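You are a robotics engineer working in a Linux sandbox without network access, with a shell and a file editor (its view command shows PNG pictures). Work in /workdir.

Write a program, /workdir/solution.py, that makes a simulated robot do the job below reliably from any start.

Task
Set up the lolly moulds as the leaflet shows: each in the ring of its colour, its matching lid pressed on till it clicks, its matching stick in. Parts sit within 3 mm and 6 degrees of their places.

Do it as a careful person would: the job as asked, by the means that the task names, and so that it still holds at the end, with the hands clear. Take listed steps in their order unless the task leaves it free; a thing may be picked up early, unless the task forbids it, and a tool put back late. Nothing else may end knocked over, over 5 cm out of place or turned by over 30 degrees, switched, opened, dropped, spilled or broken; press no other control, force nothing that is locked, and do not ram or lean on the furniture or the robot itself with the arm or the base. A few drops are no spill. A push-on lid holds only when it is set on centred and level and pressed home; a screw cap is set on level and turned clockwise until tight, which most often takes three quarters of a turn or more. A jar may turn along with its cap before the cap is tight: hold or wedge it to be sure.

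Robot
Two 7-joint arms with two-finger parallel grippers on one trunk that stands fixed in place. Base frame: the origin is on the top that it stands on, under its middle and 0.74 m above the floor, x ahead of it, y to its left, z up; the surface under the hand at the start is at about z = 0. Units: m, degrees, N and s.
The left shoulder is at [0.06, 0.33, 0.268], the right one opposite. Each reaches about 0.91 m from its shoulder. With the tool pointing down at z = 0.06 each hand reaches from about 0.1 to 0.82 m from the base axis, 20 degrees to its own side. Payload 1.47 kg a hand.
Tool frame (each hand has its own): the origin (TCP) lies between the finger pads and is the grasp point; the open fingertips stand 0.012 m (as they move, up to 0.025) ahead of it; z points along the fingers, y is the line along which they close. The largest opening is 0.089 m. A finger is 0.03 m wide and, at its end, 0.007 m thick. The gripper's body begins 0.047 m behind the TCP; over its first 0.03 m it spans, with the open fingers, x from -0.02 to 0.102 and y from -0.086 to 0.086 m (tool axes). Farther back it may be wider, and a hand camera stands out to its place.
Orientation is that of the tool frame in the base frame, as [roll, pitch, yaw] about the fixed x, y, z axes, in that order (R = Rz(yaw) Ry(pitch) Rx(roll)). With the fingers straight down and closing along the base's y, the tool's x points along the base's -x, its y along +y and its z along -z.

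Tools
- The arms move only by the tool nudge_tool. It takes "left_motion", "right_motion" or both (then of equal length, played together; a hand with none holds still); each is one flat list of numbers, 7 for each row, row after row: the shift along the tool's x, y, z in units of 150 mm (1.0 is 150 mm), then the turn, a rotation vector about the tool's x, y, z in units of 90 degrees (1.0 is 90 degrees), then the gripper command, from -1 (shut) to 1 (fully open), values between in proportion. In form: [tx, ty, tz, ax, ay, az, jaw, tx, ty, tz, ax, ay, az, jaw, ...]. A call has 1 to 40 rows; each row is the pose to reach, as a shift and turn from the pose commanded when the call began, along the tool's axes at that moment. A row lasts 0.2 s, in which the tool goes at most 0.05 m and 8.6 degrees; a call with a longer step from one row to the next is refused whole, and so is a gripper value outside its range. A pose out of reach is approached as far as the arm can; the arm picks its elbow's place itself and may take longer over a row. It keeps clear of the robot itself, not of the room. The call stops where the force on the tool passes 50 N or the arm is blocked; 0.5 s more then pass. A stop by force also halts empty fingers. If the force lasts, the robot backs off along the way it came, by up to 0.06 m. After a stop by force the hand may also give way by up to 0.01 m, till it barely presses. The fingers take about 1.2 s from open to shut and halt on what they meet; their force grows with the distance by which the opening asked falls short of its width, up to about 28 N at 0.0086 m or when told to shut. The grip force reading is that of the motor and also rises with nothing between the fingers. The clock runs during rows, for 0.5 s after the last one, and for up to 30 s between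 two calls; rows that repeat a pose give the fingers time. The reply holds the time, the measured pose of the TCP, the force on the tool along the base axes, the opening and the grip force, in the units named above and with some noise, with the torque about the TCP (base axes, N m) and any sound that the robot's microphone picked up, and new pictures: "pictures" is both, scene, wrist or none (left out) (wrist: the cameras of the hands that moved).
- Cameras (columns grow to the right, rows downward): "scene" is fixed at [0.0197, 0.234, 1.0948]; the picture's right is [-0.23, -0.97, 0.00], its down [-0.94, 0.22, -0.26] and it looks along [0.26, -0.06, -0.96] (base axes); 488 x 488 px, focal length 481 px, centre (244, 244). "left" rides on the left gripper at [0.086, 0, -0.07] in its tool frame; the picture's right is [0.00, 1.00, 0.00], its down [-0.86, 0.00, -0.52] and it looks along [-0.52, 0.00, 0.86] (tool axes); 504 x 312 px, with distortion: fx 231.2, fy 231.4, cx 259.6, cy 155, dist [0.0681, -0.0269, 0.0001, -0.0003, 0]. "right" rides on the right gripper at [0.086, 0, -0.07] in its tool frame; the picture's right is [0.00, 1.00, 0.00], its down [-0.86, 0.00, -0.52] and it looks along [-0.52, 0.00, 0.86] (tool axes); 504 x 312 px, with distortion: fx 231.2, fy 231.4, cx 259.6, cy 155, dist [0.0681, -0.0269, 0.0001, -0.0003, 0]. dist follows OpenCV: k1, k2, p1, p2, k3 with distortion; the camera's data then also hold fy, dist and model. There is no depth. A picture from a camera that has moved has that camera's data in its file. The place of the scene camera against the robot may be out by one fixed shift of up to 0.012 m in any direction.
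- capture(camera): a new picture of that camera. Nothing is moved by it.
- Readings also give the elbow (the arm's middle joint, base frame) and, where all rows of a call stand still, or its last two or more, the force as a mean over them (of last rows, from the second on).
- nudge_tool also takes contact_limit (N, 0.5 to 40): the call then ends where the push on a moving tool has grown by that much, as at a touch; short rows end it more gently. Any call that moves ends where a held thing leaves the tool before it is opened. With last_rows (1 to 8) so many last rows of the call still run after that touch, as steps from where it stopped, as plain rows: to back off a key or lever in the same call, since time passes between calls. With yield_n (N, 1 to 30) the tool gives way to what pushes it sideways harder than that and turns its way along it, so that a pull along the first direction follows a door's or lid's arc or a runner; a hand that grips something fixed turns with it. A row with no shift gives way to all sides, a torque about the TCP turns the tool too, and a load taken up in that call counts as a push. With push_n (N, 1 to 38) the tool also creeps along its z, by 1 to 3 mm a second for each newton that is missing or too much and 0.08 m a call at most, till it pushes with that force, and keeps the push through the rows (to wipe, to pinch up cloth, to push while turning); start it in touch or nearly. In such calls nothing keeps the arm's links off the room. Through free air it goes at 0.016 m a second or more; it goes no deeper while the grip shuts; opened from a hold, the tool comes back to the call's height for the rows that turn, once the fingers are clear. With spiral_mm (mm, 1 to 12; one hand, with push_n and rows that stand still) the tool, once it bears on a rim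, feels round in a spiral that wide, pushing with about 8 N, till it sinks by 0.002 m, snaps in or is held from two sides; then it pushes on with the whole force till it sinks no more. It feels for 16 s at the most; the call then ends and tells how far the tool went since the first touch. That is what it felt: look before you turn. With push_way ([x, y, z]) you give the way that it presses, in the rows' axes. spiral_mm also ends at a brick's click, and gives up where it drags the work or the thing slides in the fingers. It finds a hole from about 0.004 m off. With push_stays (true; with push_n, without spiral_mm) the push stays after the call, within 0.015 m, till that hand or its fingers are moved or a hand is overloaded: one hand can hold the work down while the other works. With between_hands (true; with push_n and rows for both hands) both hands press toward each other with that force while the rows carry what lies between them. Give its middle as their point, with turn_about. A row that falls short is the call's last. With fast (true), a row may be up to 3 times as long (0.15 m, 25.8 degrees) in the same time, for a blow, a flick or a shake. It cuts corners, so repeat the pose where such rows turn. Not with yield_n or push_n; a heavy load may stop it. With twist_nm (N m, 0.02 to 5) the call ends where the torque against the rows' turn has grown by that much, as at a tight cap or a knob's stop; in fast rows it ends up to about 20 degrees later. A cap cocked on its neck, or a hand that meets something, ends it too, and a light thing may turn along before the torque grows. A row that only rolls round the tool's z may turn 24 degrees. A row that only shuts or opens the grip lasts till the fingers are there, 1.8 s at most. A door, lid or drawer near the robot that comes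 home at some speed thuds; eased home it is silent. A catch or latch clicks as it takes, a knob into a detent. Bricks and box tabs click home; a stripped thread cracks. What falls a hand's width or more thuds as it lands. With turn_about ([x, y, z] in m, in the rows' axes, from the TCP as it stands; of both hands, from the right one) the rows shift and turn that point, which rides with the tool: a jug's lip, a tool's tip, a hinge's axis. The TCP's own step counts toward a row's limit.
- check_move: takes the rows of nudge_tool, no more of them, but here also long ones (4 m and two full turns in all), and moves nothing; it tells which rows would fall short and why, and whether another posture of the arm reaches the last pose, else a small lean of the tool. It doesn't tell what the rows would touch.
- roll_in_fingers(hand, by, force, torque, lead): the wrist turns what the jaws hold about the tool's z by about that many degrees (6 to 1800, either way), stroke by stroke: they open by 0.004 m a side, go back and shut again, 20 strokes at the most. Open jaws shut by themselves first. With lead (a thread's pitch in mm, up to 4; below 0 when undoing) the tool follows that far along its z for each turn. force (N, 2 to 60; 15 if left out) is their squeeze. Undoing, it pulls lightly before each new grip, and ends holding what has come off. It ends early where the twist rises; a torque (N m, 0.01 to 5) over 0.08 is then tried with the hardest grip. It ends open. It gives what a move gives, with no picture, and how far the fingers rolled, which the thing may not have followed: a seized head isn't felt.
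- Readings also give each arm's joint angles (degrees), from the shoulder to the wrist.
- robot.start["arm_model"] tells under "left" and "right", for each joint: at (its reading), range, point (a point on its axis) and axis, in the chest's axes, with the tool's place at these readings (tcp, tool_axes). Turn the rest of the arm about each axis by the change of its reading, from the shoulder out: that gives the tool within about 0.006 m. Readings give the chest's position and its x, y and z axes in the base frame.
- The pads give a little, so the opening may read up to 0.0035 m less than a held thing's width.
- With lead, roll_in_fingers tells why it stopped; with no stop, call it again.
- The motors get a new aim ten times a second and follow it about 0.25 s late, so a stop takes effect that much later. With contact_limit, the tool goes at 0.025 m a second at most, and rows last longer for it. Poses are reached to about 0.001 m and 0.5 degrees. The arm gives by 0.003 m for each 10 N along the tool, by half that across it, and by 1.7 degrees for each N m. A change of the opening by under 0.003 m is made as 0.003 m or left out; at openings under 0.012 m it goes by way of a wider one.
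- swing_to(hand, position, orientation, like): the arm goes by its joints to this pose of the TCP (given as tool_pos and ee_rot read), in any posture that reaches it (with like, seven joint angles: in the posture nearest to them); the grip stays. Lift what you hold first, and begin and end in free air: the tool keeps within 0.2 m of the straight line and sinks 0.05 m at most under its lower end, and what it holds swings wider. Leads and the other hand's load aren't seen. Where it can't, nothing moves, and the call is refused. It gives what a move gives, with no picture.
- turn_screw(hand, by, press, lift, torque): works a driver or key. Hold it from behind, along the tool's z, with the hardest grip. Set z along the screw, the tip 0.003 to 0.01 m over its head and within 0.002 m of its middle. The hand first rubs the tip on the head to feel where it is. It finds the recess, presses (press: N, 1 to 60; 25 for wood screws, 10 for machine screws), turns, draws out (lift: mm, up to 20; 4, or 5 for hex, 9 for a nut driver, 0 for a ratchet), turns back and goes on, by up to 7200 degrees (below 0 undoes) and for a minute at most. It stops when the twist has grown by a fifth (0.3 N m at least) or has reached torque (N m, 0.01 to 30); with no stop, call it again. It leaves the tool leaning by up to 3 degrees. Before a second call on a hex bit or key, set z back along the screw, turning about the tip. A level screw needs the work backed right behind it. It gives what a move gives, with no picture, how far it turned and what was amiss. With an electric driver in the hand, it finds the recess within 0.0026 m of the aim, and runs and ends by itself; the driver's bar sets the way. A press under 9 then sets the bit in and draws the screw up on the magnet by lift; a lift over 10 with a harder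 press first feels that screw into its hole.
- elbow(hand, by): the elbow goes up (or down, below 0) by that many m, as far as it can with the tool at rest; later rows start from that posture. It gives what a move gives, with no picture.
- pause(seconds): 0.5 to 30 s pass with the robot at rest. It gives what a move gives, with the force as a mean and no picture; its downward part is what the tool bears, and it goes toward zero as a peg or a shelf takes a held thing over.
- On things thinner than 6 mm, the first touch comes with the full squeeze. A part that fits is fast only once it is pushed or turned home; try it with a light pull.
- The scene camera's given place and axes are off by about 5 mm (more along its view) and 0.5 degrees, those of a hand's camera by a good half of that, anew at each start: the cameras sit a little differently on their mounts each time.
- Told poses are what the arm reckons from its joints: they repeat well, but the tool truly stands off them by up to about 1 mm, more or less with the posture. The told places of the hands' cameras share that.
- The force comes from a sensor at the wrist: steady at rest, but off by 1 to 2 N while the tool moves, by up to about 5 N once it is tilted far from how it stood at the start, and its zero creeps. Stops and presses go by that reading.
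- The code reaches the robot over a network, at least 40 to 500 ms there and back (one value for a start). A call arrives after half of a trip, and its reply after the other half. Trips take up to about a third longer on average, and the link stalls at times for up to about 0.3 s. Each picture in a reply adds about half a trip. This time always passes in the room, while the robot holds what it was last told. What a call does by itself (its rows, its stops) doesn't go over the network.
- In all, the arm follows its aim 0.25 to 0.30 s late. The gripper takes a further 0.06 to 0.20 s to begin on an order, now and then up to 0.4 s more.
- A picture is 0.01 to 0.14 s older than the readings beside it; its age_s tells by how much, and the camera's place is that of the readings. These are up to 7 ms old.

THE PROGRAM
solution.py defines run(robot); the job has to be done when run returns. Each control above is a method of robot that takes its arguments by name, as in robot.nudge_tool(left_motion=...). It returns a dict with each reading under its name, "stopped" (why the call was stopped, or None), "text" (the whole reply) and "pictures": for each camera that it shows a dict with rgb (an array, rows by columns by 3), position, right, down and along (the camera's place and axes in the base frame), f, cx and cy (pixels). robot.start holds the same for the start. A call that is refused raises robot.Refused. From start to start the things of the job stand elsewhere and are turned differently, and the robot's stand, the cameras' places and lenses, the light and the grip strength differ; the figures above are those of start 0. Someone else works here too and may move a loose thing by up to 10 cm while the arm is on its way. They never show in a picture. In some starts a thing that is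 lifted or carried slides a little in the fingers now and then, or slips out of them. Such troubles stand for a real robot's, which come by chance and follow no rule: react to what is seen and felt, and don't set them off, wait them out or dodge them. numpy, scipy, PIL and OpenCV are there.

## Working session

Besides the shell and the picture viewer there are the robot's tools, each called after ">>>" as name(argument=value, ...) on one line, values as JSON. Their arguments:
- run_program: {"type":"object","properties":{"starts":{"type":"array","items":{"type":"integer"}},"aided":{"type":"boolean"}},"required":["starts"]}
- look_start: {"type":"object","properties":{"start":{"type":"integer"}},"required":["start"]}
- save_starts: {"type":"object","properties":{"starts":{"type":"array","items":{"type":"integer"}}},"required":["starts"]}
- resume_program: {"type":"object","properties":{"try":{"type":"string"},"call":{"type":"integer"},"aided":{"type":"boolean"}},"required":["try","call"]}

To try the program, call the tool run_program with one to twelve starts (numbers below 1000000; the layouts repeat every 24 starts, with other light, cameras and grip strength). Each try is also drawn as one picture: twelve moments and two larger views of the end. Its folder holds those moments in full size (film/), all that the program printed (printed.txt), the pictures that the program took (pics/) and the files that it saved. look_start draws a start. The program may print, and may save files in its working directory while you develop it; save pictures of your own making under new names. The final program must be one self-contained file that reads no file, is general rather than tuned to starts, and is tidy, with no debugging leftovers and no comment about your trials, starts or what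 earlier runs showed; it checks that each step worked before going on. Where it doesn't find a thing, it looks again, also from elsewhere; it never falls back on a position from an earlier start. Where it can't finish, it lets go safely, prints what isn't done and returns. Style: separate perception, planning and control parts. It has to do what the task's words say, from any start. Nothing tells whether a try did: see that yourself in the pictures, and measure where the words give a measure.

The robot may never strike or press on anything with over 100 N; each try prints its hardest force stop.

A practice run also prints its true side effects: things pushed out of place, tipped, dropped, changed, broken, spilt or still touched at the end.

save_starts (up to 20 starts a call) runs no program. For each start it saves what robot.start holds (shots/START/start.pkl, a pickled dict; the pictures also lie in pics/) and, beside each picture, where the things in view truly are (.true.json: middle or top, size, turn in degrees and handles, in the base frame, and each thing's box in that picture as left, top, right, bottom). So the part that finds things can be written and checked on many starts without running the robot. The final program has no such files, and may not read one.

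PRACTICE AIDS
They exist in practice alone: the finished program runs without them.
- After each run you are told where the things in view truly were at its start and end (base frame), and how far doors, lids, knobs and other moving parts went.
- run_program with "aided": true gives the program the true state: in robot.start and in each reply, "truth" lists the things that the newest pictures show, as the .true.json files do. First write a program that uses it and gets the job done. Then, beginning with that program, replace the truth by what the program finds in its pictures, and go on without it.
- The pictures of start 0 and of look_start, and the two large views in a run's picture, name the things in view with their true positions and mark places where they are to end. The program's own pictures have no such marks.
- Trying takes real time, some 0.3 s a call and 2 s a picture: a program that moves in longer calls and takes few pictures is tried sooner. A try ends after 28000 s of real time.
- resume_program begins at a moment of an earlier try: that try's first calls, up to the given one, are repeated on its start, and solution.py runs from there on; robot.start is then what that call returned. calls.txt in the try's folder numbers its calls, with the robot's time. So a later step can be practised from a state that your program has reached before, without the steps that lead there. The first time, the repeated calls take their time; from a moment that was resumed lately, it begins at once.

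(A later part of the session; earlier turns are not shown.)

```bash
cd /workdir && sed -n 288,342p src/20_perception.py
```

```text
                edges = trace_all(seen, group, reach)
                rows = np.zeros((len(edges.misses), 7 + 3 * len(groups)))
                mount = twist_rows(edges, view.position).reshape(-1, 3) @ view.told_axes
                rows[:, :6], rows[:, 6] = -spread * mount.reshape(-1, 6), 0.3
                rows[:, 7 + 3 * index:10 + 3 * index] = twist_rows(edges, pivots[index]) @ TURNING_ON_TABLE.T
                design.append(rows)
                misses.append(edges.misses)
        design, misses = np.vstack(design), np.concatenate(misses)
        so_far = np.zeros(design.shape[1])
        so_far[:6] = np.append(camera.shift, camera.twist) / spread
        step = robust_step(design, misses, so_far, reach / 4)
        camera.shift, camera.twist = np.split((so_far + step)[:6] * spread, 2)
        groups = [twisted(group, amounts @ TURNING_ON_TABLE, pivot)
                  for group, amounts, pivot in zip(groups, step[7:].reshape(-1, 3), pivots)]
        for view in views:
            view.recalibrate()
    world.put(*(body for group in groups for body in group))
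    camera.calibrated = (np.abs(misses - design @ step) < 0.7).sum() > 300
    log('calib', camera.calibrated, len(misses), (np.abs(misses - design @ step) < 0.7).mean().round(2), (camera.shift * 1000).round(1), np.degrees(camera.twist).round(2), 'swell', round(step[6] * 0.3, 2))  # DEV


def blobs(view, colour, hidden, level):
    """The patches of one colour, each as a mask with its middle."""
    mask = np.uint8((view.strengths[colour] > level) & (hidden == 0))
    mask = cv2.morphologyEx(mask, cv2.MORPH_OPEN, np.ones((3, 3), np.uint8))
    count, labels, stats, middles = cv2.connectedComponentsWithStats(mask)
    return [(labels == k, middles[k]) for k in range(1, count) if stats[k, cv2.CC_STAT_AREA] >= 40]


def hidden_by_kin(view, colour, world):
    """Where the robot or a known thing of that colour is in the picture."""
    return view.hidden_by([body for body in world.bodies.values() if body.colour == colour])


def match_blob(view, blob, middle, body, hidden):
    """Slides a body over the table until its silhouette lies on a patch; gives it with their overlap."""
    height = body.middle[2]
    target = view.at_height(middle, height)
    if target is None:
        return body, 0.0
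    body = body.placed(body.foot + target - body.middle, body.axis)
    sight = hidden == 0
    for _ in range(3):
        moments = cv2.moments(view.silhouette(body) & sight, True)
        if not 0.4 < blob.sum() / (moments["m00"] + 1) < 2.0:
            return body, 0.0
        now = view.at_height(np.array([moments["m10"], moments["m01"]]) / moments["m00"], height)
        if now is None:
            return body, 0.0
        body = body.placed(body.foot + target - now, body.axis)
    shown = (view.silhouette(body) > 0) & sight
    in_sight = view.shows(view.project(np.vstack(body.rims(12))), hidden).mean()
    return body, (shown & blob).sum() / (shown | blob).sum() * min(1.0, 0.4 + 0.75 * in_sight)
```

```bash
cd /workdir && cat src/30_planning.py src/40_control.py
```

```text
# ======================================================================================
# Planning: clear postures, strokes and routes
# ======================================================================================

PARK = np.radians([12, 10, 0, 47, 0, 123, 0])
JOINT_LEVERS = np.array([0.6, 0.6, 0.4, 0.45, 0.25, 0.25, 0.12])
JOINT_COSTS = np.array([0.3, 0.3, 0.3, 0.3, 0.3, 0.3, 0.12])
ROBOT_MARGIN = 0.008
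ROOM_MARGIN = 0.012
LEAST_GAP = 0.002
ROUTE_MARGIN = 0.012
HEADINGS = np.radians(np.arange(0, 360, 15))
PLAY = 0.018
CARRY_HEIGHT = 0.145
STAND_BACK = {"mould": 0.0, "lid": 0.03, "stick": 0.035}
WRISTS = (0, 1, -1)
# How far from upright a part may be let go on the table, in degrees: it then stands, or lies ready for another turn.
RELEASE_TILTS = {"mould": (0, 85), "lid": (0, 25, 40, 55, 90), "stick": ()}

# A grasp: how high on the part's axis the fingertips cross it, how wide the part is there, how far the tool
# is tilted against the axis, how far toward the fingers' lower corner and behind their ends the crossing lies,
# and whether the part can be seated when held so.
Grasp = namedtuple("Grasp", "tip width tilt aside depth seats")
Plan = namedtuple("Plan", "cost hand grasp wrist")

# A stroke is the tool's way between a work pose and a posture over it, as a list of shifts from the work pose.
Stroke = namedtuple("Stroke", "cost work way posture")


def either_way(*degrees):
    return [sign * np.radians(angle) for angle in degrees for sign in (1, -1)]


GRASPS = {
    "mould": [Grasp(0.056, 0.042, tilt, 0.0, 0.0, True) for tilt in [0.0, *either_way(20, 35, 45, 58, 125, 140)]],
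    "lid": [Grasp(0.0147 + 0.007 * abs(np.sin(tilt)), 0.016, tilt, 0.008, 0.0, tilt == 0)
            for tilt in [0.0, *either_way(12, 22, 35, 45)]]
    + [Grasp(0.007, 0.048, tilt, 0.0, 0.004, False) for tilt in either_way(35, 50, 65, 80, 95, 110, 125, 140)],
    "stick": [Grasp(0.072, 0.013, 0.0, 0.0, 0.0, True)]
    + [Grasp(0.080, 0.013, tilt, 0.007, 0.0, True) for tilt in either_way(20, 35, 45, 55, 65)]}


def body_distance(points, body):
    """The distance to a body whose pieces are taken as cylinders."""
    along = (points - body.foot) @ body.axis
    across = np.sqrt(np.maximum(((points - body.foot) ** 2).sum(-1) - along ** 2, 0))
    gaps = [np.maximum(across - max(radius for _, radius in piece),
                       np.maximum(piece[0][0] - along, along - piece[-1][0])) for piece in body.shape.pieces]
    return np.min(gaps, 0)


def sphere_gaps(centres, radii, others, other_radii):
    """For each row of spheres, the least gap to the other spheres."""
    squares = ((centres ** 2).sum(-1)[..., None] + (others ** 2).sum(-1)[..., None, :]
               - 2 * centres @ np.swapaxes(others, -1, -2))
    return (np.sqrt(np.maximum(squares, 0)) - radii[:, None] - other_radii).min((-1, -2))


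class Space:
    """The room as one arm meets it, with a given opening of its hand and perhaps a load."""

    def __init__(self, world, arm, other_arm, opening, load=None, skip=(), margin=0.0):
        self.world, self.arm, self.margin = world, arm, margin
        self.robot = np.vstack([other_arm, MAST])
        self.gripper = hand_spheres(opening)
        self.laden = self.gripper if load is None else np.vstack([self.gripper, load.spheres()])
        self.boxes = world.furniture()
        self.bodies = [body for key, body in world.bodies.items() if key not in skip and body.shape is not RING]

    def thing_distance(self, points):
        """The distance from points to the table and the things on it."""
        distance = np.minimum(points[..., 2], 0.12)
        low = points[..., 2] < 0.22
        if low.any():
            gaps = [box_distance(points[low], box) for box in self.boxes]
            gaps += [body_distance(points[low], body) for body in self.bodies]
            distance[low] = np.min(gaps + [distance[low]], 0)
        return distance

    def room_distance(self, points):
        return np.minimum(self.world.leaflet_distance(points), points[..., 1] - self.world.wall)

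    def _gaps(self, centres, radii):
        plate = box_distance(centres, MAST_PLATE)
        return np.min([(self.thing_distance(centres) - radii).min(-1) - self.margin,
                       (self.room_distance(centres) - radii).min(-1) - ROOM_MARGIN,
                       (plate - radii).min(-1) - ROBOT_MARGIN,
                       sphere_gaps(centres, radii, self.robot[:, :3], self.robot[:, 3]) - ROBOT_MARGIN], 0)

    def hand_gaps(self, positions, axes, laden=False):
        spheres = self.laden if laden else self.gripper
        return self._gaps(positions[:, None] + spheres[:, :3] @ axes.transpose(0, 2, 1), spheres[:, 3])

    def arm_gaps(self, postures):
        """How far the arm's links stay from the room, and its far links and hand from its near ones."""
        arm = self.arm
        centres = arm.link_centres(postures)
        positions, axes = arm.tools(postures)
        hand = positions[:, None] + self.gripper[:, :3] @ axes.transpose(0, 2, 1)
        moving, near, far = arm.links > 1, arm.links < 3, arm.links > 4
        return np.min([self._gaps(centres[:, moving], arm.radii[moving]),
                       sphere_gaps(centres[:, far], arm.radii[far], centres[:, near], arm.radii[near]) - ROBOT_MARGIN,
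                       sphere_gaps(hand, self.gripper[:, 3], centres[:, ~far], arm.radii[~far]) - ROBOT_MARGIN], 0)

    def gaps(self, postures):
        return np.minimum(self.arm_gaps(postures), self.hand_gaps(*self.arm.tools(postures), laden=True))

    def posture_costs(self, postures, present):
        """Favours an upright elbow, a straight wrist, room in the joints and little travel."""
        swivel = np.abs(postures[:, 2] * np.sin(postures[:, 1])) + 0.5 * np.abs(postures[:, 4])
        cramped = np.maximum(0, 1 - self.arm.room_in_joints(postures) / np.radians(25)) ** 2
        return swivel + 2 * cramped + 0.5 * np.abs(postures - present) @ JOINT_COSTS

    def strokes(self, poses, ways, present, wrist=0):
        """The feasible strokes to some work poses with one family of the wrist, best first.

        For each pose, ways lists shifts from it, in order, up to the top of the stroke.
        """
        positions = np.array([pose.position for pose in poses])
        axes = np.array([pose.axes for pose in poses])
        ways = np.array(ways, float)
        corners = np.concatenate([np.zeros_like(ways[:, :1]), ways], 1)
        shifts = np.concatenate([np.linspace(a, b, 4)[1:] for a, b in
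                                 zip(corners.transpose(1, 0, 2), ways.transpose(1, 0, 2))])
        hand_gaps = np.min([self.hand_gaps(positions + shift, axes) for shift in [0.0, *shifts]], 0)
        for shift in shifts[2:]:
            hand_gaps[self.hand_gaps(positions + shift, axes, laden=True) < 0] = 0
        usable = np.flatnonzero(hand_gaps > LEAST_GAP)
        if not len(usable):
            return []
        postures, owners = self.arm.solutions(positions[usable], axes[usable])
        kept = wrist_family(postures) == wrist
        postures, owners = postures[kept], usable[owners[kept]]
        costs = crowding(hand_gaps, 0.025)[owners] + self.posture_costs(postures, present)
        order = np.argsort(costs)
        found = []
        for batch in np.array_split(order, max(1, len(order) // 200)):
            if len(found) >= 30 or not len(batch):
                break
            gaps = self.arm_gaps(postures[batch])
            batch, gaps = batch[gaps > LEAST_GAP], gaps[gaps > LEAST_GAP]
            if not len(batch):
                continue
            rising, which = postures[batch], owners[batch]
            for shift in shifts:
                rising, missed = self.arm.follow(rising, positions[which] + shift[which], axes[which])
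                sound = (missed < 5e-4) & (self.arm.room_in_joints(rising) > np.radians(3)) & (rising[:, 3] > 0.62)
                gaps = np.where(sound, np.minimum(gaps, self.arm_gaps(rising)), -1)
            found += [Stroke(costs[k] + crowding(gap, 0.03), poses[owner], ways[owner], posture)
                      for k, gap, owner, posture in zip(batch, gaps, which, rising) if gap > LEAST_GAP]
        return sorted(found, key=lambda stroke: stroke.cost)

    def route(self, start, goal):
        """Postures that lead from one posture to another by clear joint moves, or None."""
        nodes = np.array([start, goal])
        node_gaps = self.gaps(nodes)
        if self._clear(start, goal, node_gaps):
            return [goal]
        vias = self._vias(start, goal)
        via_gaps = self.gaps(vias)
        keep = via_gaps > min(LEAST_GAP, node_gaps.max())
        keep &= np.isin(wrist_family(vias), wrist_family(nodes))
        nodes, node_gaps = np.vstack([nodes, vias[keep]]), np.append(node_gaps, via_gaps[keep])
        lengths = np.linalg.norm((nodes[:, None] - nodes) * JOINT_LEVERS, axis=2) + 0.15
        queue, reached = [(0.0, 0.0, 0, ())], set()
        for _ in range(2500):
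            if not queue:
                break
            _, gone, node, trail = heapq.heappop(queue)
            if node in reached or trail and not self._clear(nodes[trail[-1]], nodes[node],
                                                            node_gaps[[trail[-1], node]]):
                continue
            if node == 1:
                return [nodes[k] for k in trail[1:]] + [goal]
            reached.add(node)
            for other in set(range(len(nodes))) - reached:
                so_far = gone + lengths[node, other]
                heapq.heappush(queue, (so_far + (other != 1) * lengths[other, 1], so_far, other, trail + (node,)))
        return None

    def _clear(self, start, goal, end_gaps):
        """Whether a joint move keeps its distance; near an end it may be as close as that end is."""
        length = np.abs(goal - start) @ JOINT_LEVERS
        shares = np.linspace(0, 1, int(length / 0.025) + 3)[1:-1]
        needed = np.min([np.full(len(shares), LEAST_GAP), end_gaps[0] - 0.001 + 0.05 * shares * length,
                         end_gaps[1] - 0.001 + 0.05 * (1 - shares) * length], 0)
        postures = start + shares[:, None] * (goal - start)
        return all((self.gaps(postures[k::3]) >= needed[k::3]).all() for k in range(min(3, len(shares))))

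    def _vias(self, start, goal):
        """Postures near the direct move, with the hand raised or drawn aside, and some over the table."""
        shares = np.array([0, 0.25, 0.5, 0.75, 1])
        offsets = np.array([(0, 0, 0.04), (0, 0, 0.1), (0, 0, 0.22), (0.08, 0, 0.03), (0.16, 0, 0.1), (0.3, 0, 0.12),
                            (-0.1, 0, 0.08), (0.05, 0.12, 0.08), (0.05, -0.12, 0.08)])
        postures = np.repeat(start + shares[:, None] * (goal - start), len(offsets), 0)
        positions, axes = self.arm.tools(postures)
        postures, _ = self.arm.follow(postures, positions + np.tile(offsets, (len(shares), 1)), axes, rounds=8)
        general = np.radians([(heading + twist, lean, -twist, bend, 0, 180 - lean - bend, 0)
                              for heading in (-45, 15, 60) for twist in (0, 45) for lean, bend in ((0, 90), (-15, 125))])
        general[:, 6] = (start[6] + goal[6]) / 2
        postures = np.vstack([postures, general, PARK])
        return postures[self.arm.room_in_joints(postures) > np.radians(2)]

    def pieces(self, start, goal):
        """Splits a joint move until the tool keeps near the straight line of each piece.

        The robot finds a posture with the forearm rolled far over only from a similar one.
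        """
        shares = np.linspace(0, 1, 9)[:, None]
        positions = self.arm.tools(start + shares * (goal - start))[0]
        astray = np.linalg.norm(positions - positions[0] - shares * (positions[-1] - positions[0]), axis=1).max()
        easy = min(max(abs(start[4]), abs(goal[4])), np.abs(goal - start)[:6].max()) < np.radians(45)
        if easy and astray < 0.15 and positions[:, 2].min() > positions[[0, -1], 2].min() - 0.03:
            return [goal]
        middle = (start + goal) / 2
        return self.pieces(start, middle) + self.pieces(middle, goal)


def crowding(gaps, wanted):
    return 3 * np.clip(1 - gaps / wanted, 0, None) ** 2


def downward(heading):
    """Tool axes with the fingers straight down and the camera on the side away from the heading."""
    return about(2, heading) @ np.diag([-1.0, 1.0, -1.0])


def grasp_pose(part, grasp, heading):
    """The tool's pose for a grasp, turned by the heading about the part's axis. At 0 the fingers close level."""
    frame = about(2, np.arctan2(part.axis[1], part.axis[0])) @ about(1, part.tilt)
    axes = frame @ downward(heading) @ about(1, grasp.tilt)
    aside = grasp.aside * np.clip(-axes[2, 0] / 0.2, -1, 1)
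    return Pose(part.at(grasp.tip) - axes @ [aside, 0, fingertip_reach(grasp.width) - grasp.depth], axes)


def aligned(axes, load, target):
    """The tool's pose, with axes near the given ones, that brings its load to the target."""
    axes = shortest_turn(axes @ load.axis, target.axis) @ axes
    return Pose(target.foot - axes @ load.foot, axes)


class Planner:
    """Chooses hands, grasps and strokes. It counts on the idle arm being parked."""

    def __init__(self, world, arms, posture_of):
        self.world, self.arms, self.posture_of = world, arms, posture_of

    def space(self, hand, opening, load=None, skip=()):
        idle = self.arms[other(hand)].spheres(PARK, FULL_OPENING)
        return Space(self.world, self.arms[hand], idle, opening, load, skip)

    def picks(self, hand, part, grasp, wrist):
        """Strokes that take the part. They lead back along the tool, then up."""
        poses = [grasp_pose(part, grasp, heading) for heading in HEADINGS]
        poses = [pose for pose in poses if pose.axes[2, 2] < -0.42 and abs(pose.axes[2, 1]) < 0.3]
        if not poses:
            return []
        points, ways = np.vstack(part.rims(12)) - part.at(grasp.tip), []
        for pose in poses:
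            back = -pose.axes[:, 2]
            rise = max(0.01, CARRY_HEIGHT - part.lowest - 0.075 * back[2])
            ways.append([min(0.06, (points @ back).max() + 0.01) * back, 0.075 * back, 0.075 * back + rise * UP])
        space = self.space(hand, grasp.width + PLAY, part.carried(poses[0].inverse()), {part.key})
        return space.strokes(poses, ways, self.posture_of(hand), wrist)

    def placings(self, hand, load, grasp, wrist, target):
        """Strokes that set the load down. At their top the hand stands back, so that the camera sees past the load."""
        level = aligned(downward(0.0), load, target)
        pivot = target.middle
        poses = [Pose(pivot + spin @ (level.position - pivot), spin @ level.axes) for spin in about(2, HEADINGS)]
        ways = [[approach_height(target) * UP, (approach_height(target) + 0.012) * UP,
                 (CARRY_HEIGHT - target.lowest) * UP + STAND_BACK[load.name] * unit(np.cross(pose.axes[:, 1], UP))]
                for pose in poses]
        skip = {load.key} | {(name, load.colour) for name in WHOLE if (name, load.colour) in self.world.seated}
        return self.space(hand, grasp.width + PLAY, load, skip).strokes(poses, ways, self.posture_of(hand), wrist)

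    def direct(self, part, active=None):
        """The best plan to pick a part and seat it with one hand, or None. A laden wrist does not roll over."""
        seat = self.world.seat(part)
        for grasp in (grasp for grasp in GRASPS[part.name] if grasp.seats):
            plans = []
            for wrist in WRISTS:
                for hand in HANDS:
                    picks = self.picks(hand, part, grasp, wrist)
                    placings = picks and self.placings(hand, part.carried(picks[0].work.inverse()), grasp, wrist, seat)
                    if placings:
                        cost = picks[0].cost + placings[0].cost + 0.8 * (hand != active)
                        plans.append(Plan(cost, hand, grasp, wrist))
                if plans and min(plans).cost < 6:
                    break
            if plans:
                return min(plans)
        return None

    def free_spots(self, key):
        """Places on the table with room for a part, the roomiest first."""
        space = self.space(HANDS[0], 0.0, skip={key})
        spots = np.array([(x, y, 0.0) for x in np.arange(0.2, 0.53, 0.02) for y in np.arange(-0.55, 0.56, 0.02)])
        room = np.min([space.room_distance(spots)] + [box_distance(spots, box) for box in space.boxes]
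                      + [body_distance(spots + 0.007 * UP, body) for body in space.bodies], 0)
        scores = np.minimum(room, 0.1) - 0.1 * np.linalg.norm(spots - [0.35, 0, 0], axis=1)
        chosen = []
        for index in np.argsort(-scores):
            if room[index] > 0.045 and all(np.linalg.norm(spots[index] - spot) > 0.08 for spot in chosen):
                chosen.append(spots[index])
        return chosen[:10]

    def stopover(self, hand, load, grasp, wrist, tilt):
        """Strokes that let the load go on the table, at that tilt, at a place from where it can be seated."""
        axes = downward(0.0) @ about(1, np.sign(grasp.tilt) * (abs(grasp.tilt) - tilt))
        hanging = load.carried(Pose(np.zeros(3), axes)) if tilt else load.placed(np.zeros(3))
        if abs(grasp.tilt) - tilt > np.radians(66):
            return []
        for spot in self.free_spots(load.key):
            target = hanging.placed(hanging.foot + spot - [*hanging.middle[:2], hanging.lowest], hanging.axis)
            strokes = self.placings(hand, load, grasp, wrist, target)
            if strokes and self.direct(load.placed(spot)):
                return strokes
        return []

    def choose(self, part, active):
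        """A plan that seats the part, or else leaves it more upright or easier to get at; None if there is neither."""
        plan = self.direct(part, active)
        if plan is not None:
            return plan
        picks = [(Plan(stroke.cost + 4 * abs(grasp.tilt), hand, grasp, wrist), stroke.work)
                 for grasp, hand, wrist in product(GRASPS[part.name], HANDS, WRISTS)
                 for stroke in self.picks(hand, part, grasp, wrist)[:1]]
        for tilt in np.radians(RELEASE_TILTS[part.name]):
            for plan, work in sorted(picks, key=lambda pick: pick[0].cost)[:8] if tilt <= max(0, part.tilt - 0.5) else ():
                if self.stopover(plan.hand, part.carried(work.inverse()), plan.grasp, plan.wrist, tilt):
                    return plan
        return None


def approach_height(target):
    """How far over the target a load still hangs free of its seat."""
    return (MOUTH_HEIGHT[target.name] - target.foot[2] if target.lowest > 0.003 else 0.004) + 0.008


# ======================================================================================
# Control: the robot's calls
# ======================================================================================

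ROW_SHIFT, ROW_TURN = 0.15, np.pi / 2
STEP_SHIFT, STEP_TURN = 0.035, np.radians(7.5)
TOUCH_STEP, TOUCH_FORCE = 0.004, 4.0


class Setback(Exception):
    """A step did not go as planned; the job takes stock and tries again."""


class Control:
    """Sends moves. Keeps the latest readings, the opening that each hand was last told and a count of clicks."""

    def __init__(self, robot):
        self.robot = robot
        self.reading = robot.start
        self.jaws = {hand: FULL_OPENING for hand in HANDS}
        self.clicks = 0

    def tool(self, hand):
        return Pose(np.array(self.reading[hand + "_tool_pos"], float),
                    Rotation.from_euler("xyz", self.reading[hand + "_ee_rot"], degrees=True).as_matrix())

    def posture(self, hand):
        return np.radians(self.reading[hand + "_joint angles"])

    def opening(self, hand):
        return self.reading[hand + "_gripper_width"]

    def stopped(self):
        return self.reading["stopped"]

    def picture(self, hand):
        return self.robot.capture(camera=hand)["pictures"][hand]

    def wait(self):
        self.reading = self.robot.pause(seconds=1.0)

    def swing(self, hand, pose, posture):
        """A joint move; False if it was refused."""
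        angles = Rotation.from_matrix(pose.axes).as_euler("xyz", degrees=True)
        try:
            self.reading = self.robot.swing_to(hand=hand, position=pose.position.tolist(),
                                               orientation=angles.tolist(), like=np.degrees(posture).tolist())
        except self.robot.Refused:
            return False
        if self.stopped():
            raise Setback(self.stopped())
        return True

    def glide(self, hand, *poses):
        """Moves the tool through free air, in straight lines through some poses.

        Rows count from the pose last commanded, which a push leaves off the true one; a second move makes up for that.
        """
        for way in (poses, poses[-1:]):
            self._nudge(hand, self._rows(hand, way, STEP_SHIFT))
            log('glide err', ((self.tool(hand).position - poses[-1].position) * 1000).round(1), np.degrees(Rotation.from_matrix(self.tool(hand).axes @ poses[-1].axes.T).as_rotvec()).round(1))  # DEV
            if self.stopped():
                raise Setback(self.stopped())
            if np.linalg.norm(self.tool(hand).position - poses[-1].position) < 0.006:
                return
        raise Setback("a move fell short")

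    def feel(self, hand, *poses):
        """Moves the tool slowly through some poses, and stops at a touch."""
        self._nudge(hand, self._rows(hand, poses, TOUCH_STEP), contact_limit=TOUCH_FORCE)
        log('feel err', ((self.tool(hand).position - poses[-1].position) * 1000).round(1), np.degrees(Rotation.from_matrix(self.tool(hand).axes @ poses[-1].axes.T).as_rotvec()).round(1))  # DEV

    def grip(self, hand, opening):
        """Drives the fingers to an opening, waits for them and gives the opening that they came to."""
        if opening != self.jaws[hand]:
            self.jaws[hand] = opening
            self._nudge(hand, [np.zeros(6)])
        return self.opening(hand)

    def push(self, hand, force, **options):
        """Presses downward with that force, from a touch."""
        way = self.tool(hand).axes.T @ -UP
        if way[2] < 0.99:
            options["push_way"] = way.tolist()
        self._nudge(hand, [np.zeros(6)] * 5, push_n=force, **options)

    def _rows(self, hand, poses, step):
        start = self.tool(hand)
        rows = [np.zeros(6)]
        for pose in poses:
            row = np.append((pose.position - start.position) @ start.axes,
                            Rotation.from_matrix(start.axes.T @ pose.axes).as_rotvec())
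            change = row - rows[-1]
            count = int(max(np.linalg.norm(change[:3]) / step, np.linalg.norm(change[3:]) / STEP_TURN)) + 1
            rows += list(np.linspace(rows[-1], row, min(count, 30) + 1)[1:])
        return rows[1:]

    def _nudge(self, hand, rows, **options):
        jaw = np.clip(2 * self.jaws[hand] / FULL_OPENING - 1, -1, 1)
        motion = [float(value) for row in rows for value in (*row[:3] / ROW_SHIFT, *row[3:] / ROW_TURN, jaw)]
        try:
            self.reading = self.robot.nudge_tool(**{hand + "_motion": motion}, **options)
        except self.robot.Refused as refusal:
            raise Setback(f"a move was refused: {refusal}")
        self.clicks += any(sound in str(self.reading.get("heard")) for sound in ("snap", "click"))
```

```bash
cd /workdir && cat src/50_job.py; cat build.sh; cat dev/rec_tail.py; cat dev/t_plan.py; cat dev/layouts.py
```

```text
# ======================================================================================
# The job
# ======================================================================================

LOOK_ROUND = np.radians([-120, 0, 120])
VIEWPOINTS = (("right", 0.34, -0.2), ("left", 0.34, 0.22), ("right", 0.32, -0.44), ("left", 0.32, 0.44),
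              ("right", 0.34, 0.0), ("right", 0.26, -0.6))
PRESS_FORCES = (26, 38)
ATTEMPTS = 5
LONGEST_ROUTE = 24

# What a hand holds: the grasp, and the part in the tool frame.
Load = namedtuple("Load", "grasp part")


class Job:
    def __init__(self, robot):
        start = robot.start
        self.control = Control(robot)
        self.arms = {hand: Arm(hand, start["arm_model"][hand], start["chest position"]) for hand in HANDS}
        self.cameras = {hand: Camera(start["pictures"][hand]) for hand in HANDS}
        self.world = World()
        self.planner = Planner(self.world, self.arms, self.control.posture)
        self.hand = "right"
        self.load = None
        spheres = self.arm_spheres("right")
        self.world.wall = min(self.world.wall, (spheres[:, 1] - spheres[:, 3]).min() - 0.005)

    # ---- moving ----

    def arm_spheres(self, hand):
        return self.arms[hand].spheres(self.control.posture(hand), self.control.opening(hand))

    def space(self):
        """The room for the working hand as things stand."""
        load = self.load and self.load.part
        return Space(self.world, self.arms[self.hand], self.arm_spheres(other(self.hand)),
                     self.control.opening(self.hand), load, {load and load.key}, ROUTE_MARGIN)

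    def travel(self, goal):
        """Takes the working arm to a posture; False if there is no way."""
        hand, arm, space = self.hand, self.arms[self.hand], self.space()
        route = []
        for _ in range(LONGEST_ROUTE):
            present = self.control.posture(hand)
            if arm.alike(present, goal):
                return True
            route = route or space.route(present, goal)
            if route is None:
                log('no route', hand, np.degrees(present).round(), np.degrees(goal).round(), space.gaps(np.array([present, goal])).round(3))  # DEV
                return False
            route = space.pieces(present, route[0]) + route[1:]
            posture = route.pop(0)
            if not (self.control.swing(hand, arm.tool(posture), posture)
                    and arm.alike(self.control.posture(hand), posture)):
                print('swing failed', hand, np.degrees(present).round(), np.degrees(posture).round(), np.degrees(self.control.posture(hand)).round())  # DEV
                return False
            if np.abs(self.control.posture(hand) - posture).max() > np.radians(10):
                route = []
        return False

    def reach(self, strokes):
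        """Goes to the top of the best stroke that there is a way to."""
        for stroke in strokes[:30:5]:
            if self.travel(stroke.posture):
                log('stroke', self.hand, round(stroke.cost, 2), np.degrees(stroke.posture).round())  # DEV
                return stroke
        raise Setback("no clear way for the arm")

    def work_with(self, hand):
        """Parks the other arm and makes this one the working one."""
        self.hand = other(hand)
        self.travel(PARK)
        self.hand = hand

    # ---- looking ----

    def view(self):
        hand = self.hand
        own = self.arm_spheres(hand)[:np.sum(self.arms[hand].links < 5)]
        return View(self.control.picture(hand), self.cameras[hand], self.control.tool(hand),
                    self.control.opening(hand), np.vstack([own, self.arm_spheres(other(hand)), MAST]))

    def look(self):
        """Takes a picture and brings what is known up to date with it."""
        view = self.view()
        if self.load:
            self.check_load(view)
        review(view, self.world, self.load and self.load.part.key)
        take_stock([view], self.world)
        return view

    def look_round(self, hand, places):
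        """Takes three pictures, turning the wrist between them, at the first place with room for it."""
        self.work_with(hand)
        space, present = self.space(), self.control.posture(hand)
        for place in places:
            poses = [Pose(np.array(place), downward(heading)) for heading in HEADINGS]
            for stroke in space.strokes(poses, np.zeros((len(poses), 1, 3)), present)[:10]:
                postures = np.tile(stroke.posture, (len(LOOK_ROUND), 1))
                postures[:, 6] = LOOK_ROUND * (-1 if present[6] > 0 else 1)
                if space.gaps(postures).min() > LEAST_GAP and self.travel(postures[0]):
                    return [self.view() for posture in postures if self.travel(posture)]
        return []

    def look_from(self, viewpoint):
        hand, x, y = viewpoint
        return self.look_round(hand, [(x + ahead, y, 0.3) for ahead in (0, 0.04, 0.08)])

    def survey(self):
        """Finds the room's limits and all the things, and learns how the cameras sit."""
        views = self.look_from(VIEWPOINTS[0]) + self.look_from(VIEWPOINTS[1])
        measure_room(views, self.world)
        take_stock(views, self.world)
        for viewpoint in VIEWPOINTS[2:]:
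            if self.world.missing():
                views += self.look_from(viewpoint)
                take_stock(views, self.world)
        if not self.world.rings():
            raise Setback("the stand was not found")
        middle = np.mean([ring.foot for ring in self.world.rings()], 0)
        for hand in (self.hand, other(self.hand)):
            away = unit((middle - self.arms[hand].shoulder) * [1, 1, 0])
            shifts = [far * way for far in (0, 0.05, 0.1) for way in (away, np.eye(3)[0], -away)]
            views += self.look_round(hand, [middle + 0.18 * UP + shift for shift in shifts])
            calibrate(self.cameras[hand], [view for view in views if view.camera is self.cameras[hand]], self.world)
        take_stock(views, self.world)

    def locate(self, key):
        """The part as last seen; if it has gone, it is looked for from one place after another."""
        views = []
        for viewpoint in VIEWPOINTS:
            if key not in self.world.bodies:
                views += self.look_from(viewpoint)
                take_stock(views, self.world)
        if key not in self.world.bodies:
            raise Setback("it was not found")
        return self.world.bodies[key]

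    def sight(self, view, part):
        """Measures where a part stands that should be near its known place."""
        fit = refine([view], [part], ON_TABLE, self.world)
        log('sight', part.key, ((fit.bodies[0].foot - part.foot) * 1000).round(1), round(fit.support, 2), fit.count, (fit.bodies[0].foot * 1000).round(1))  # DEV
        if fit.support < 0.55 or fit.count < 20:
            raise Setback("it is not where it was")
        self.world.put(fit.bodies[0])
        return fit.bodies[0]

    def sight_seat(self, view, part):
        """Measures where the stand is, and what the part is to sit on."""
        fit = refine([view], self.world.stand(), TURNING_ON_TABLE, self.world, (8, 4, 2))
        log('stand', ((fit.bodies[0].foot - self.world.stand()[0].foot) * 1000).round(1), round(fit.support, 2), fit.count)  # DEV
        if fit.support < 0.5 or fit.count < 60:
            raise Setback("the stand is not where it was")
        self.world.put(*fit.bodies)
        if part.name != "mould":
            base = self.world.bodies[SEATED_ON[part.name], part.colour]
            fit = refine([view], [base], 0.05 * ON_TABLE, self.world, (4, 2))
            log('base', base.key, ((fit.bodies[0].foot - base.foot) * 1000).round(1), round(fit.support, 2), fit.count, 'to ring', ((fit.bodies[0].foot - self.world.bodies['ring', base.colour].foot) * 1000).round(1)[:2])  # DEV
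            self.world.put(*fit.bodies)
        return self.world.seat(part)

    def check_load(self, view):
        """Makes sure that the part is still held, and measures how it sits in the fingers."""
        grasp, part = self.load
        if self.control.opening(self.hand) < 0.4 * grasp.width:
            raise Setback("it slipped from the fingers")
        tool = view.tool
        self.world.put(part.carried(tool))
        freedoms = (IN_FINGERS.reshape(-1, 3) @ tool.axes.T).reshape(-1, 6)
        fit = refine([view], [part.carried(tool)], freedoms, self.world, pivot=part.carried(tool).at(grasp.tip + 0.005))
        seen = fit.bodies[0].carried(tool.inverse())
        log('load', part.key, ((seen.foot - part.foot) * 1000).round(1), np.degrees(seen.axis - part.axis).round(1), round(fit.support, 2), fit.count, 'abs', (seen.foot * 1000).round(1), np.degrees(seen.axis[:2]).round(1))  # DEV
        if fit.support > 0.6 and False:
            self.load = Load(grasp, seen)

    # ---- handling ----

    def pick(self, part, plan):
        """Takes a part, looking at it from above and again from just over it."""
        hand, grasp, control = plan.hand, plan.grasp, self.control
        self.work_with(hand)
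        stroke = self.reach(self.planner.picks(hand, part, grasp, plan.wrist))
        control.grip(hand, grasp.width + PLAY)
        over = (part.height - grasp.tip + 0.01 + 0.015 * abs(grasp.tilt)) * UP
        work = stroke.work.shifted(self.sight(self.look(), part).foot - part.foot)
        control.glide(hand, work.shifted(over), look=True)
        seen = self.sight(self.look(), part.placed(part.foot + work.position - stroke.work.position, part.axis))
        work = stroke.work.shifted(seen.foot - part.foot)
        control.feel(hand, work.shifted(over - 0.003 * UP), work)
        if control.tool(hand).position[2] > work.position[2] + 0.003:
            raise Setback("the fingers met something on the way down")
        width = control.grip(hand, 0.0)
        if abs(width - grasp.width) > 0.005:
            raise Setback("the fingers did not close on it")
        held = seen.shown_as(WHOLE[part.name]).carried(control.tool(hand).inverse())
        log('held', width, (held.foot * 1000).round(1), np.degrees(held.axis[:2]).round(1))  # DEV
        self.load = Load(grasp, held.placed(held.foot * [1, 0, 1], unit(held.axis * [1, 0, 1])))
        control.glide(hand, work.shifted(stroke.top.position - stroke.work.position), look=True)
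        self.look()

    def place(self):
        """Seats the held part, or stands it at a stopover if this hand or this grasp cannot seat it."""
        hand, control, (grasp, part) = self.hand, self.control, self.load
        wrist, target = wrist_family(control.posture(hand)), self.world.seat(part)
        strokes = self.planner.placings(hand, part, grasp, wrist, target) if grasp.seats else []
        seating = bool(strokes)
        if not seating:
            target = self.planner.stopover(hand, part, grasp, wrist)
            if target is None:
                raise Setback("no place to set it down")
            strokes = self.planner.placings(hand, part, grasp, wrist, target)
        stroke = self.reach(strokes)
        view = self.look()
        if seating:
            target = self.sight_seat(view, part)
        over = approach_height(target) * UP
        work = aligned(stroke.work.axes, self.load.part, target)
        control.glide(hand, work.shifted(over + 0.012 * UP), work.shifted(over), look=True)
        self.check_load(self.view())
        work = aligned(stroke.work.axes, self.load.part, target)
        control.feel(hand, work.shifted(over - 0.003 * UP), work.shifted(-0.003 * UP))
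        high = control.tool(hand).position[2] - work.position[2]
        log('high', round(high * 1000, 1))  # DEV
        if high > 0.004:
            raise Setback("it did not go in")
        if seating and part.name == "lid":
            self.press_home()
        control.grip(hand, grasp.width + PLAY - 0.003)
        self.load = None
        self.world.put(target.shown_as(SHOWN_SEATED[part.name]) if seating else target)
        if seating:
            self.world.seated.add(part.key)
        if seating and part.name == "lid":
            control.rise(hand, 0.04)
        control.glide(hand, work.shifted(over + 0.012 * UP), work.shifted(stroke.top.position - stroke.work.position), look=True)
        view = self.look()
        fit = refine([view], [self.world.bodies[part.key]], ON_TABLE, self.world, (6, 3, 2)) if part.key in self.world.bodies else None  # DEV
        if fit: log('placed', part.key, ((fit.bodies[0].foot - target.foot) * 1000).round(1), round(fit.support, 2), fit.count)  # DEV

    def press_home(self):
        for force in PRESS_FORCES:
            self.control.push(self.hand, force)
            if self.control.heard("snap", "click"):
                return
        raise Setback("it did not click")

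    def recover(self):
        """After a setback: lets go of what is not properly held, and rises."""
        hand, control = self.hand, self.control
        if self.load and control.opening(hand) < 0.4 * self.load.grasp.width:
            self.world.bodies.pop(self.load.part.key, None)
            self.load = None
        if not self.load:
            control.grip(hand, max(0.03, control.opening(hand) + 0.012 * (control.jaws[hand] == 0)))
        tool = control.tool(hand)
        control.glide(hand, tool.shifted(max(0.0, 0.22 - tool.position[2]) * UP), look=True)
        self.look()

    def set_up(self, key):
        """Tries to get one part seated."""
        for _ in range(ATTEMPTS):
            try:
                if not self.load:
                    part = self.locate(key)
                    plan = self.planner.choose(part, self.hand)
                    log('==', key, (part.foot * 1000).round(), plan)  # DEV
                    if plan is None:
                        print('no plan', key, part.foot.round(3))  # DEV
                        return
                    if not plan.grasp.seats or plan.grasp.tilt or plan.wrist: print('special', key, part.foot.round(3), plan.hand, plan.wrist, round(np.degrees(plan.grasp.tilt)), plan.grasp.seats)  # DEV
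                    self.pick(part, plan)
                self.place()
            except Setback as setback:
                print(f"{key[1]} {key[0]}: {setback}")
                log('SETBACK', key, setback)  # DEV
                self.recover()
            if key in self.world.seated:
                return
        if self.load: raise Setback('stuck with load')  # DEV

    def run(self):
        self.survey()
        for name in WHOLE:
            side = 1 if self.hand == "right" else -1
            def order(colour):
                return side * self.world.bodies[name, colour].foot[1] if (name, colour) in self.world.bodies else 9
            for colour in sorted(COLOURS, key=order):
                if name == "mould" or (SEATED_ON[name], colour) in self.world.seated:
                    self.set_up((name, colour))
        self.travel(PARK)
        left = [f"{colour} {name}" for name in WHOLE for colour in COLOURS if (name, colour) not in self.world.seated]
        print("Not done: " + ", ".join(left) if left else "All six moulds are set up.")


def run(robot):
    Job(robot).run()
#!/bin/bash
cd /workdir
cat src/[0-9]*.py > dev/core.py
if [ "$1" = final ]; then grep -v '# DEV$' dev/core.py > solution.py; else cat dev/core.py dev/rec_tail.py > solution.py; fi
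python3 -m py_compile solution.py


# ---- development recorder ----
import pickle as _pickle, traceback as _tb, time as _time
_run = run
class _Rec:
    def __init__(s, r):
        s._r = r; s.start = r.start; s.Refused = r.Refused; s.log = [('start', {}, r.start)]
        s.f = open('calls.log', 'w'); s.n = 0; s.t = _time.process_time()
    def __getattr__(s, name):
        def call(**k):
            s.n += 1; cpu = _time.process_time() - s.t
            hand = k.get('hand') or k.get('camera') or ('left' if 'left_motion' in k else 'right')
            o = {a: (b if 'motion' not in a else len(b) // 7) for a, b in k.items() if a not in ('hand', 'like', 'orientation', 'position')}
            try:
                r = getattr(s._r, name)(**k)
            except s.Refused as e:
                s.log.append((name, k, 'REFUSED ' + str(e))); print(s.n, 'REFUSED', name, e, file=s.f, flush=True); s.t = _time.process_time(); raise
            s.log.append((name, k, r))
            ex = {a: b for a, b in r.items() if not a.startswith(('left_', 'right_', 'chest', 'time', 'text', 'pictures', 'truth', 'stopped', 'taken', 'head pan')) and 'allow' not in a}
            dq = ''
            if 'like' in k and not r['stopped']:
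                d = np.abs(np.array(k['like']) - r[hand + '_joint angles']).max()
                if d > 3: dq = ' LIKE-OFF %s %s' % (np.round(k['like']), r[hand + '_joint angles'])
            st = (r.get('stopped') or '').replace('the force on the tool changed by as much as was asked', 'TOUCH').split('; the commanded')[0]
            print(s.n, r.get('time'), 'cpu%.1f' % cpu, name[:5], hand, o, r.get(hand + '_tool_pos'), r.get(hand + '_gripper_width'), r.get(hand + '_ft_force'), st, ex or '', dq, file=s.f, flush=True)
            if (st and 'TOUCH' not in st) or any(a != 'heard' or b != 'snap' for a, b in ex.items() if 'so far' not in a and 'first touch' not in a): print('  NOTE call', s.n, r.get('time'), st, ex, file=s.f)
            s.t = _time.process_time()
            return r
        return call
def log(*words):
    print('     ', *words, file=REC.f, flush=True)
import builtins as _b
def print(*a, **k):
    if 'file' in k: return _b.print(*a, **k)
    _b.print('  PRINT', *a, file=REC.f, flush=True); SAID.append(' '.join(map(str, a))[:110])
SAID = []
def run(robot):
    global REC
    REC = r = _Rec(robot)
    try:
        _run(r)
    except Exception:
        print(_tb.format_exc(), file=r.f); print('CRASH', _tb.format_exc()[-100:])
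    finally:
        _b.print(len(SAID), 'lines; last:', SAID[-1] if SAID else '')
        _pickle.dump(r.log, open('log.pkl', 'wb'))
from layouts import *
from multiprocessing import Pool
def go(a):
    s,run=a; w,st=survey_world(run); out=[]
    arms={h:Arm(h,st['arm_model'][h],st['chest position']) for h in HANDS}
    P=Planner(w,arms,lambda h:PARK)
    out.append(f'{s} stand {np.mean([r.foot for r in w.rings()],0)[:2].round(2)} wall {w.wall:.2f} missing {w.missing()}')
    for name in WHOLE:
        for c in COLOURS:
            if (name,c) not in w.bodies: continue
            part=w.bodies[name,c]; seat=w.seat(part); g=GRASPS[name][0]; t={}
            for wr in WRISTS:
                for h in HANDS:
                    pk=P.picks(h,part,g,wr); pl=P.placings(h,part.carried(grasp_pose(part,g,0).inverse()),g,wr,seat)
                    t[h[0],wr]=(round(pk[0].cost,1) if pk else None,round(pl[0].cost,1) if pl else None)
                if wr==0 and min([sum(v) for v in t.values() if None not in v]+[99])<6: break
            else: out.append(f'   {name} {c} {part.foot[:2].round(2)} -> {seat.foot[:2].round(2)} '+' '.join(f'{k[0]}{k[1]}:{v[0]},{v[1]}' for k,v in t.items() if v!=(None,None)).replace('None','-'))
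            w.put(seat.shown_as(SHOWN_SEATED[name])); w.seated.add(part.key)
    return '\n'.join(out)
if __name__=='__main__':
    d=latest(); d={s:r for s,r in sorted(d.items()) if len(sys.argv)<2 or str(s) in sys.argv[1:]}
    with Pool(8) as p:
        for o in p.map(go,d.items()): print(o)
from replay import *
import glob,os,re
def survey_world(run):
    """World after the survey, cached."""
    f=f'/workdir/dev/cache/{run}.pkl'
    if os.path.exists(f): return pickle.load(open(f,'rb'))
    log=load(run); txt=open(f'/workdir/runs/{run}/calls.log').read()
    last=int(re.findall(r'^(\d+) ',txt[:txt.index('== (')],re.M)[-1])
    vs,c=views_of(log[:last+1]); w=World(); measure_room(vs[:6],w); take_stock(vs,w)
    for h in HANDS: calibrate(c[h],[v for v in vs if v.hand==h],w)
    take_stock(vs,w)
    st={k:v for k,v in log[0][2].items() if k!='pictures'}
    os.makedirs('/workdir/dev/cache',exist_ok=True); pickle.dump((w,st),open(f,'wb')); return w,st
def latest():
    d={}
    for r in sorted(glob.glob('/workdir/runs/*_start*/calls.log')):
        run=r.split('/')[-2]
        if int(run[:3])>=12 and '== (' in open(r).read(): d.setdefault(int(run.split('start')[1])%24,run)
    return d
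```

```bash
cd /workdir && grep -n -A7 "push_n" runs/012_start0/calls.log | head -30; cat dev/ed.py; ls shots | head -30; ls runs | tail -20
```

```text
273:128 223.1 cpu0.0 nudge right {'right_motion': 5, 'push_n': 26} [0.227, 0.193, 0.1102] 0.0171 [-3.1, -7.2, 25.5]  {'heard': 'snap'} 
274-129 225.3 cpu0.0 nudge right {'right_motion': 1} [0.2268, 0.1926, 0.1105] 0.0308 [0.0, 0.5, 0.0]   
275-130 226.8 cpu0.0 nudge right {'right_motion': 4, 'pictures': 'wrist'} [0.1964, 0.1879, 0.1683] 0.0308 [-0.2, 0.7, -0.3]   
276-      glide err [ -0.1  -1.8 -16.1] [-0.3  0.2 -0.1]
277-      SETBACK ('lid', 'blue') a move fell short
278-131 227.7 cpu0.0 nudge right {'right_motion': 1} [0.1963, 0.188, 0.1681] 0.0308 [-0.3, 0.6, 0.1]   
279-132 228.9 cpu0.0 nudge right {'right_motion': 3, 'pictures': 'wrist'} [0.1962, 0.1875, 0.2199] 0.0308 [-0.1, 0.4, -0.1]   
280-      glide err [-0.1 -0.5 -0.1] [0. 0. 0.]
--
309:144 246.5 cpu0.0 nudge right {'right_motion': 5, 'push_n': 26} [0.2954, 0.1939, 0.1114] 0.0171 [-2.1, -6.2, 25.3]  {'heard': 'snap'} 
310-145 248.7 cpu0.0 nudge right {'right_motion': 1} [0.2953, 0.1937, 0.1118] 0.0311 [0.1, 0.4, 0.2]   
311-146 250.2 cpu0.0 nudge right {'right_motion': 4, 'pictures': 'wrist'} [0.2627, 0.1869, 0.1683] 0.0311 [-0.2, 0.5, -0.3]   
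312-      glide err [ -1.8  -3.  -17.5] [-0.7  0.2 -0.2]
313-      SETBACK ('lid', 'orange') a move fell short
314-147 251.1 cpu0.0 nudge right {'right_motion': 1} [0.2629, 0.187, 0.1682] 0.0311 [0.0, 0.3, -0.1]   
315-148 252.3 cpu0.0 nudge right {'right_motion': 3, 'pictures': 'wrist'} [0.2629, 0.187, 0.2204] 0.0311 [-0.2, 0.7, -0.2]   
316-      glide err [0.  0.  0.4] [-0.  -0.1 -0. ]
--
345:160 273.4 cpu0.0 nudge right {'right_motion': 5, 'push_n': 26} [0.2258, 0.2614, 0.1108] 0.0165 [-2.2, -7.6, 25.5]  {'heard': 'snap'} 
346-161 275.0 cpu0.0 nudge right {'right_motion': 1} [0.2258, 0.2612, 0.1108] 0.0311 [-0.1, 0.2, 0.0]   
347-162 276.5 cpu0.0 nudge right {'right_motion': 4, 'pictures': 'wrist'} [0.2236, 0.226, 0.1669] 0.0311 [0.0, 0.3, 0.5]   
348-      glide err [ -1.2  -2.3 -17.5] [-0.4 -0.   0. ]
349-      SETBACK ('lid', 'green') a move fell short
350-163 277.4 cpu0.0 nudge right {'right_motion': 1} [0.2236, 0.2261, 0.1666] 0.0311 [-0.1, 0.3, 0.1]   
351-164 278.7 cpu0.0 nudge right {'right_motion': 3, 'pictures': 'wrist'} [0.2233, 0.2264, 0.2199] 0.0311 [0.0, 0.2, 0.0]   
352-      glide err [-0.3  0.3 -0.1] [-0.  -0.1 -0.1]
--
381:176 297.5 cpu0.0 nudge right {'right_motion': 5, 'push_n': 26} [0.295, 0.1259, 0.1109] 0.0171 [-5.5, -7.4, 25.9]  {'heard': 'snap'} 
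382-177 299.7 cpu0.0 nudge right {'right_motion': 1} [0.295, 0.1255, 0.1113] 0.0311 [-0.3, 0.5, -0.2]   
383-178 301.1 cpu0.0 nudge right {'right_motion': 4, 'pictures': 'wrist'} [0.2936, 0.0908, 0.1701] 0.0311 [-0.3, 0.4, 0.0]   
def sub(p,*pairs):
    p='/workdir/src/'+{'m':'10_model','v':'20_perception','p':'30_planning','c':'40_control','j':'50_job'}[p]+'.py'
    s=open(p).read()
    for pair in pairs:
        if len(pair)==2:
            a,b=pair; assert a in s,(p,a); s=s.replace(a,b)
        else:
            a,e,b=pair; i=s.index(a); j=s.index(e,i+1) if e else len(s); s=s[:i]+b+s[j:]
    open(p,'w').write(s)
0
1
10
11
12
13
14
15
16
17
18
19
2
20
21
22
23
3
4
5
6
7
8
9
006_start0
007_start0
008_start0
009_start0
010_start24
011_start0
012_start0
012_start1
013_start10
013_start11
013_start12
013_start13
013_start2
013_start3
013_start4
013_start5
013_start6
013_start7
013_start8
013_start9
```

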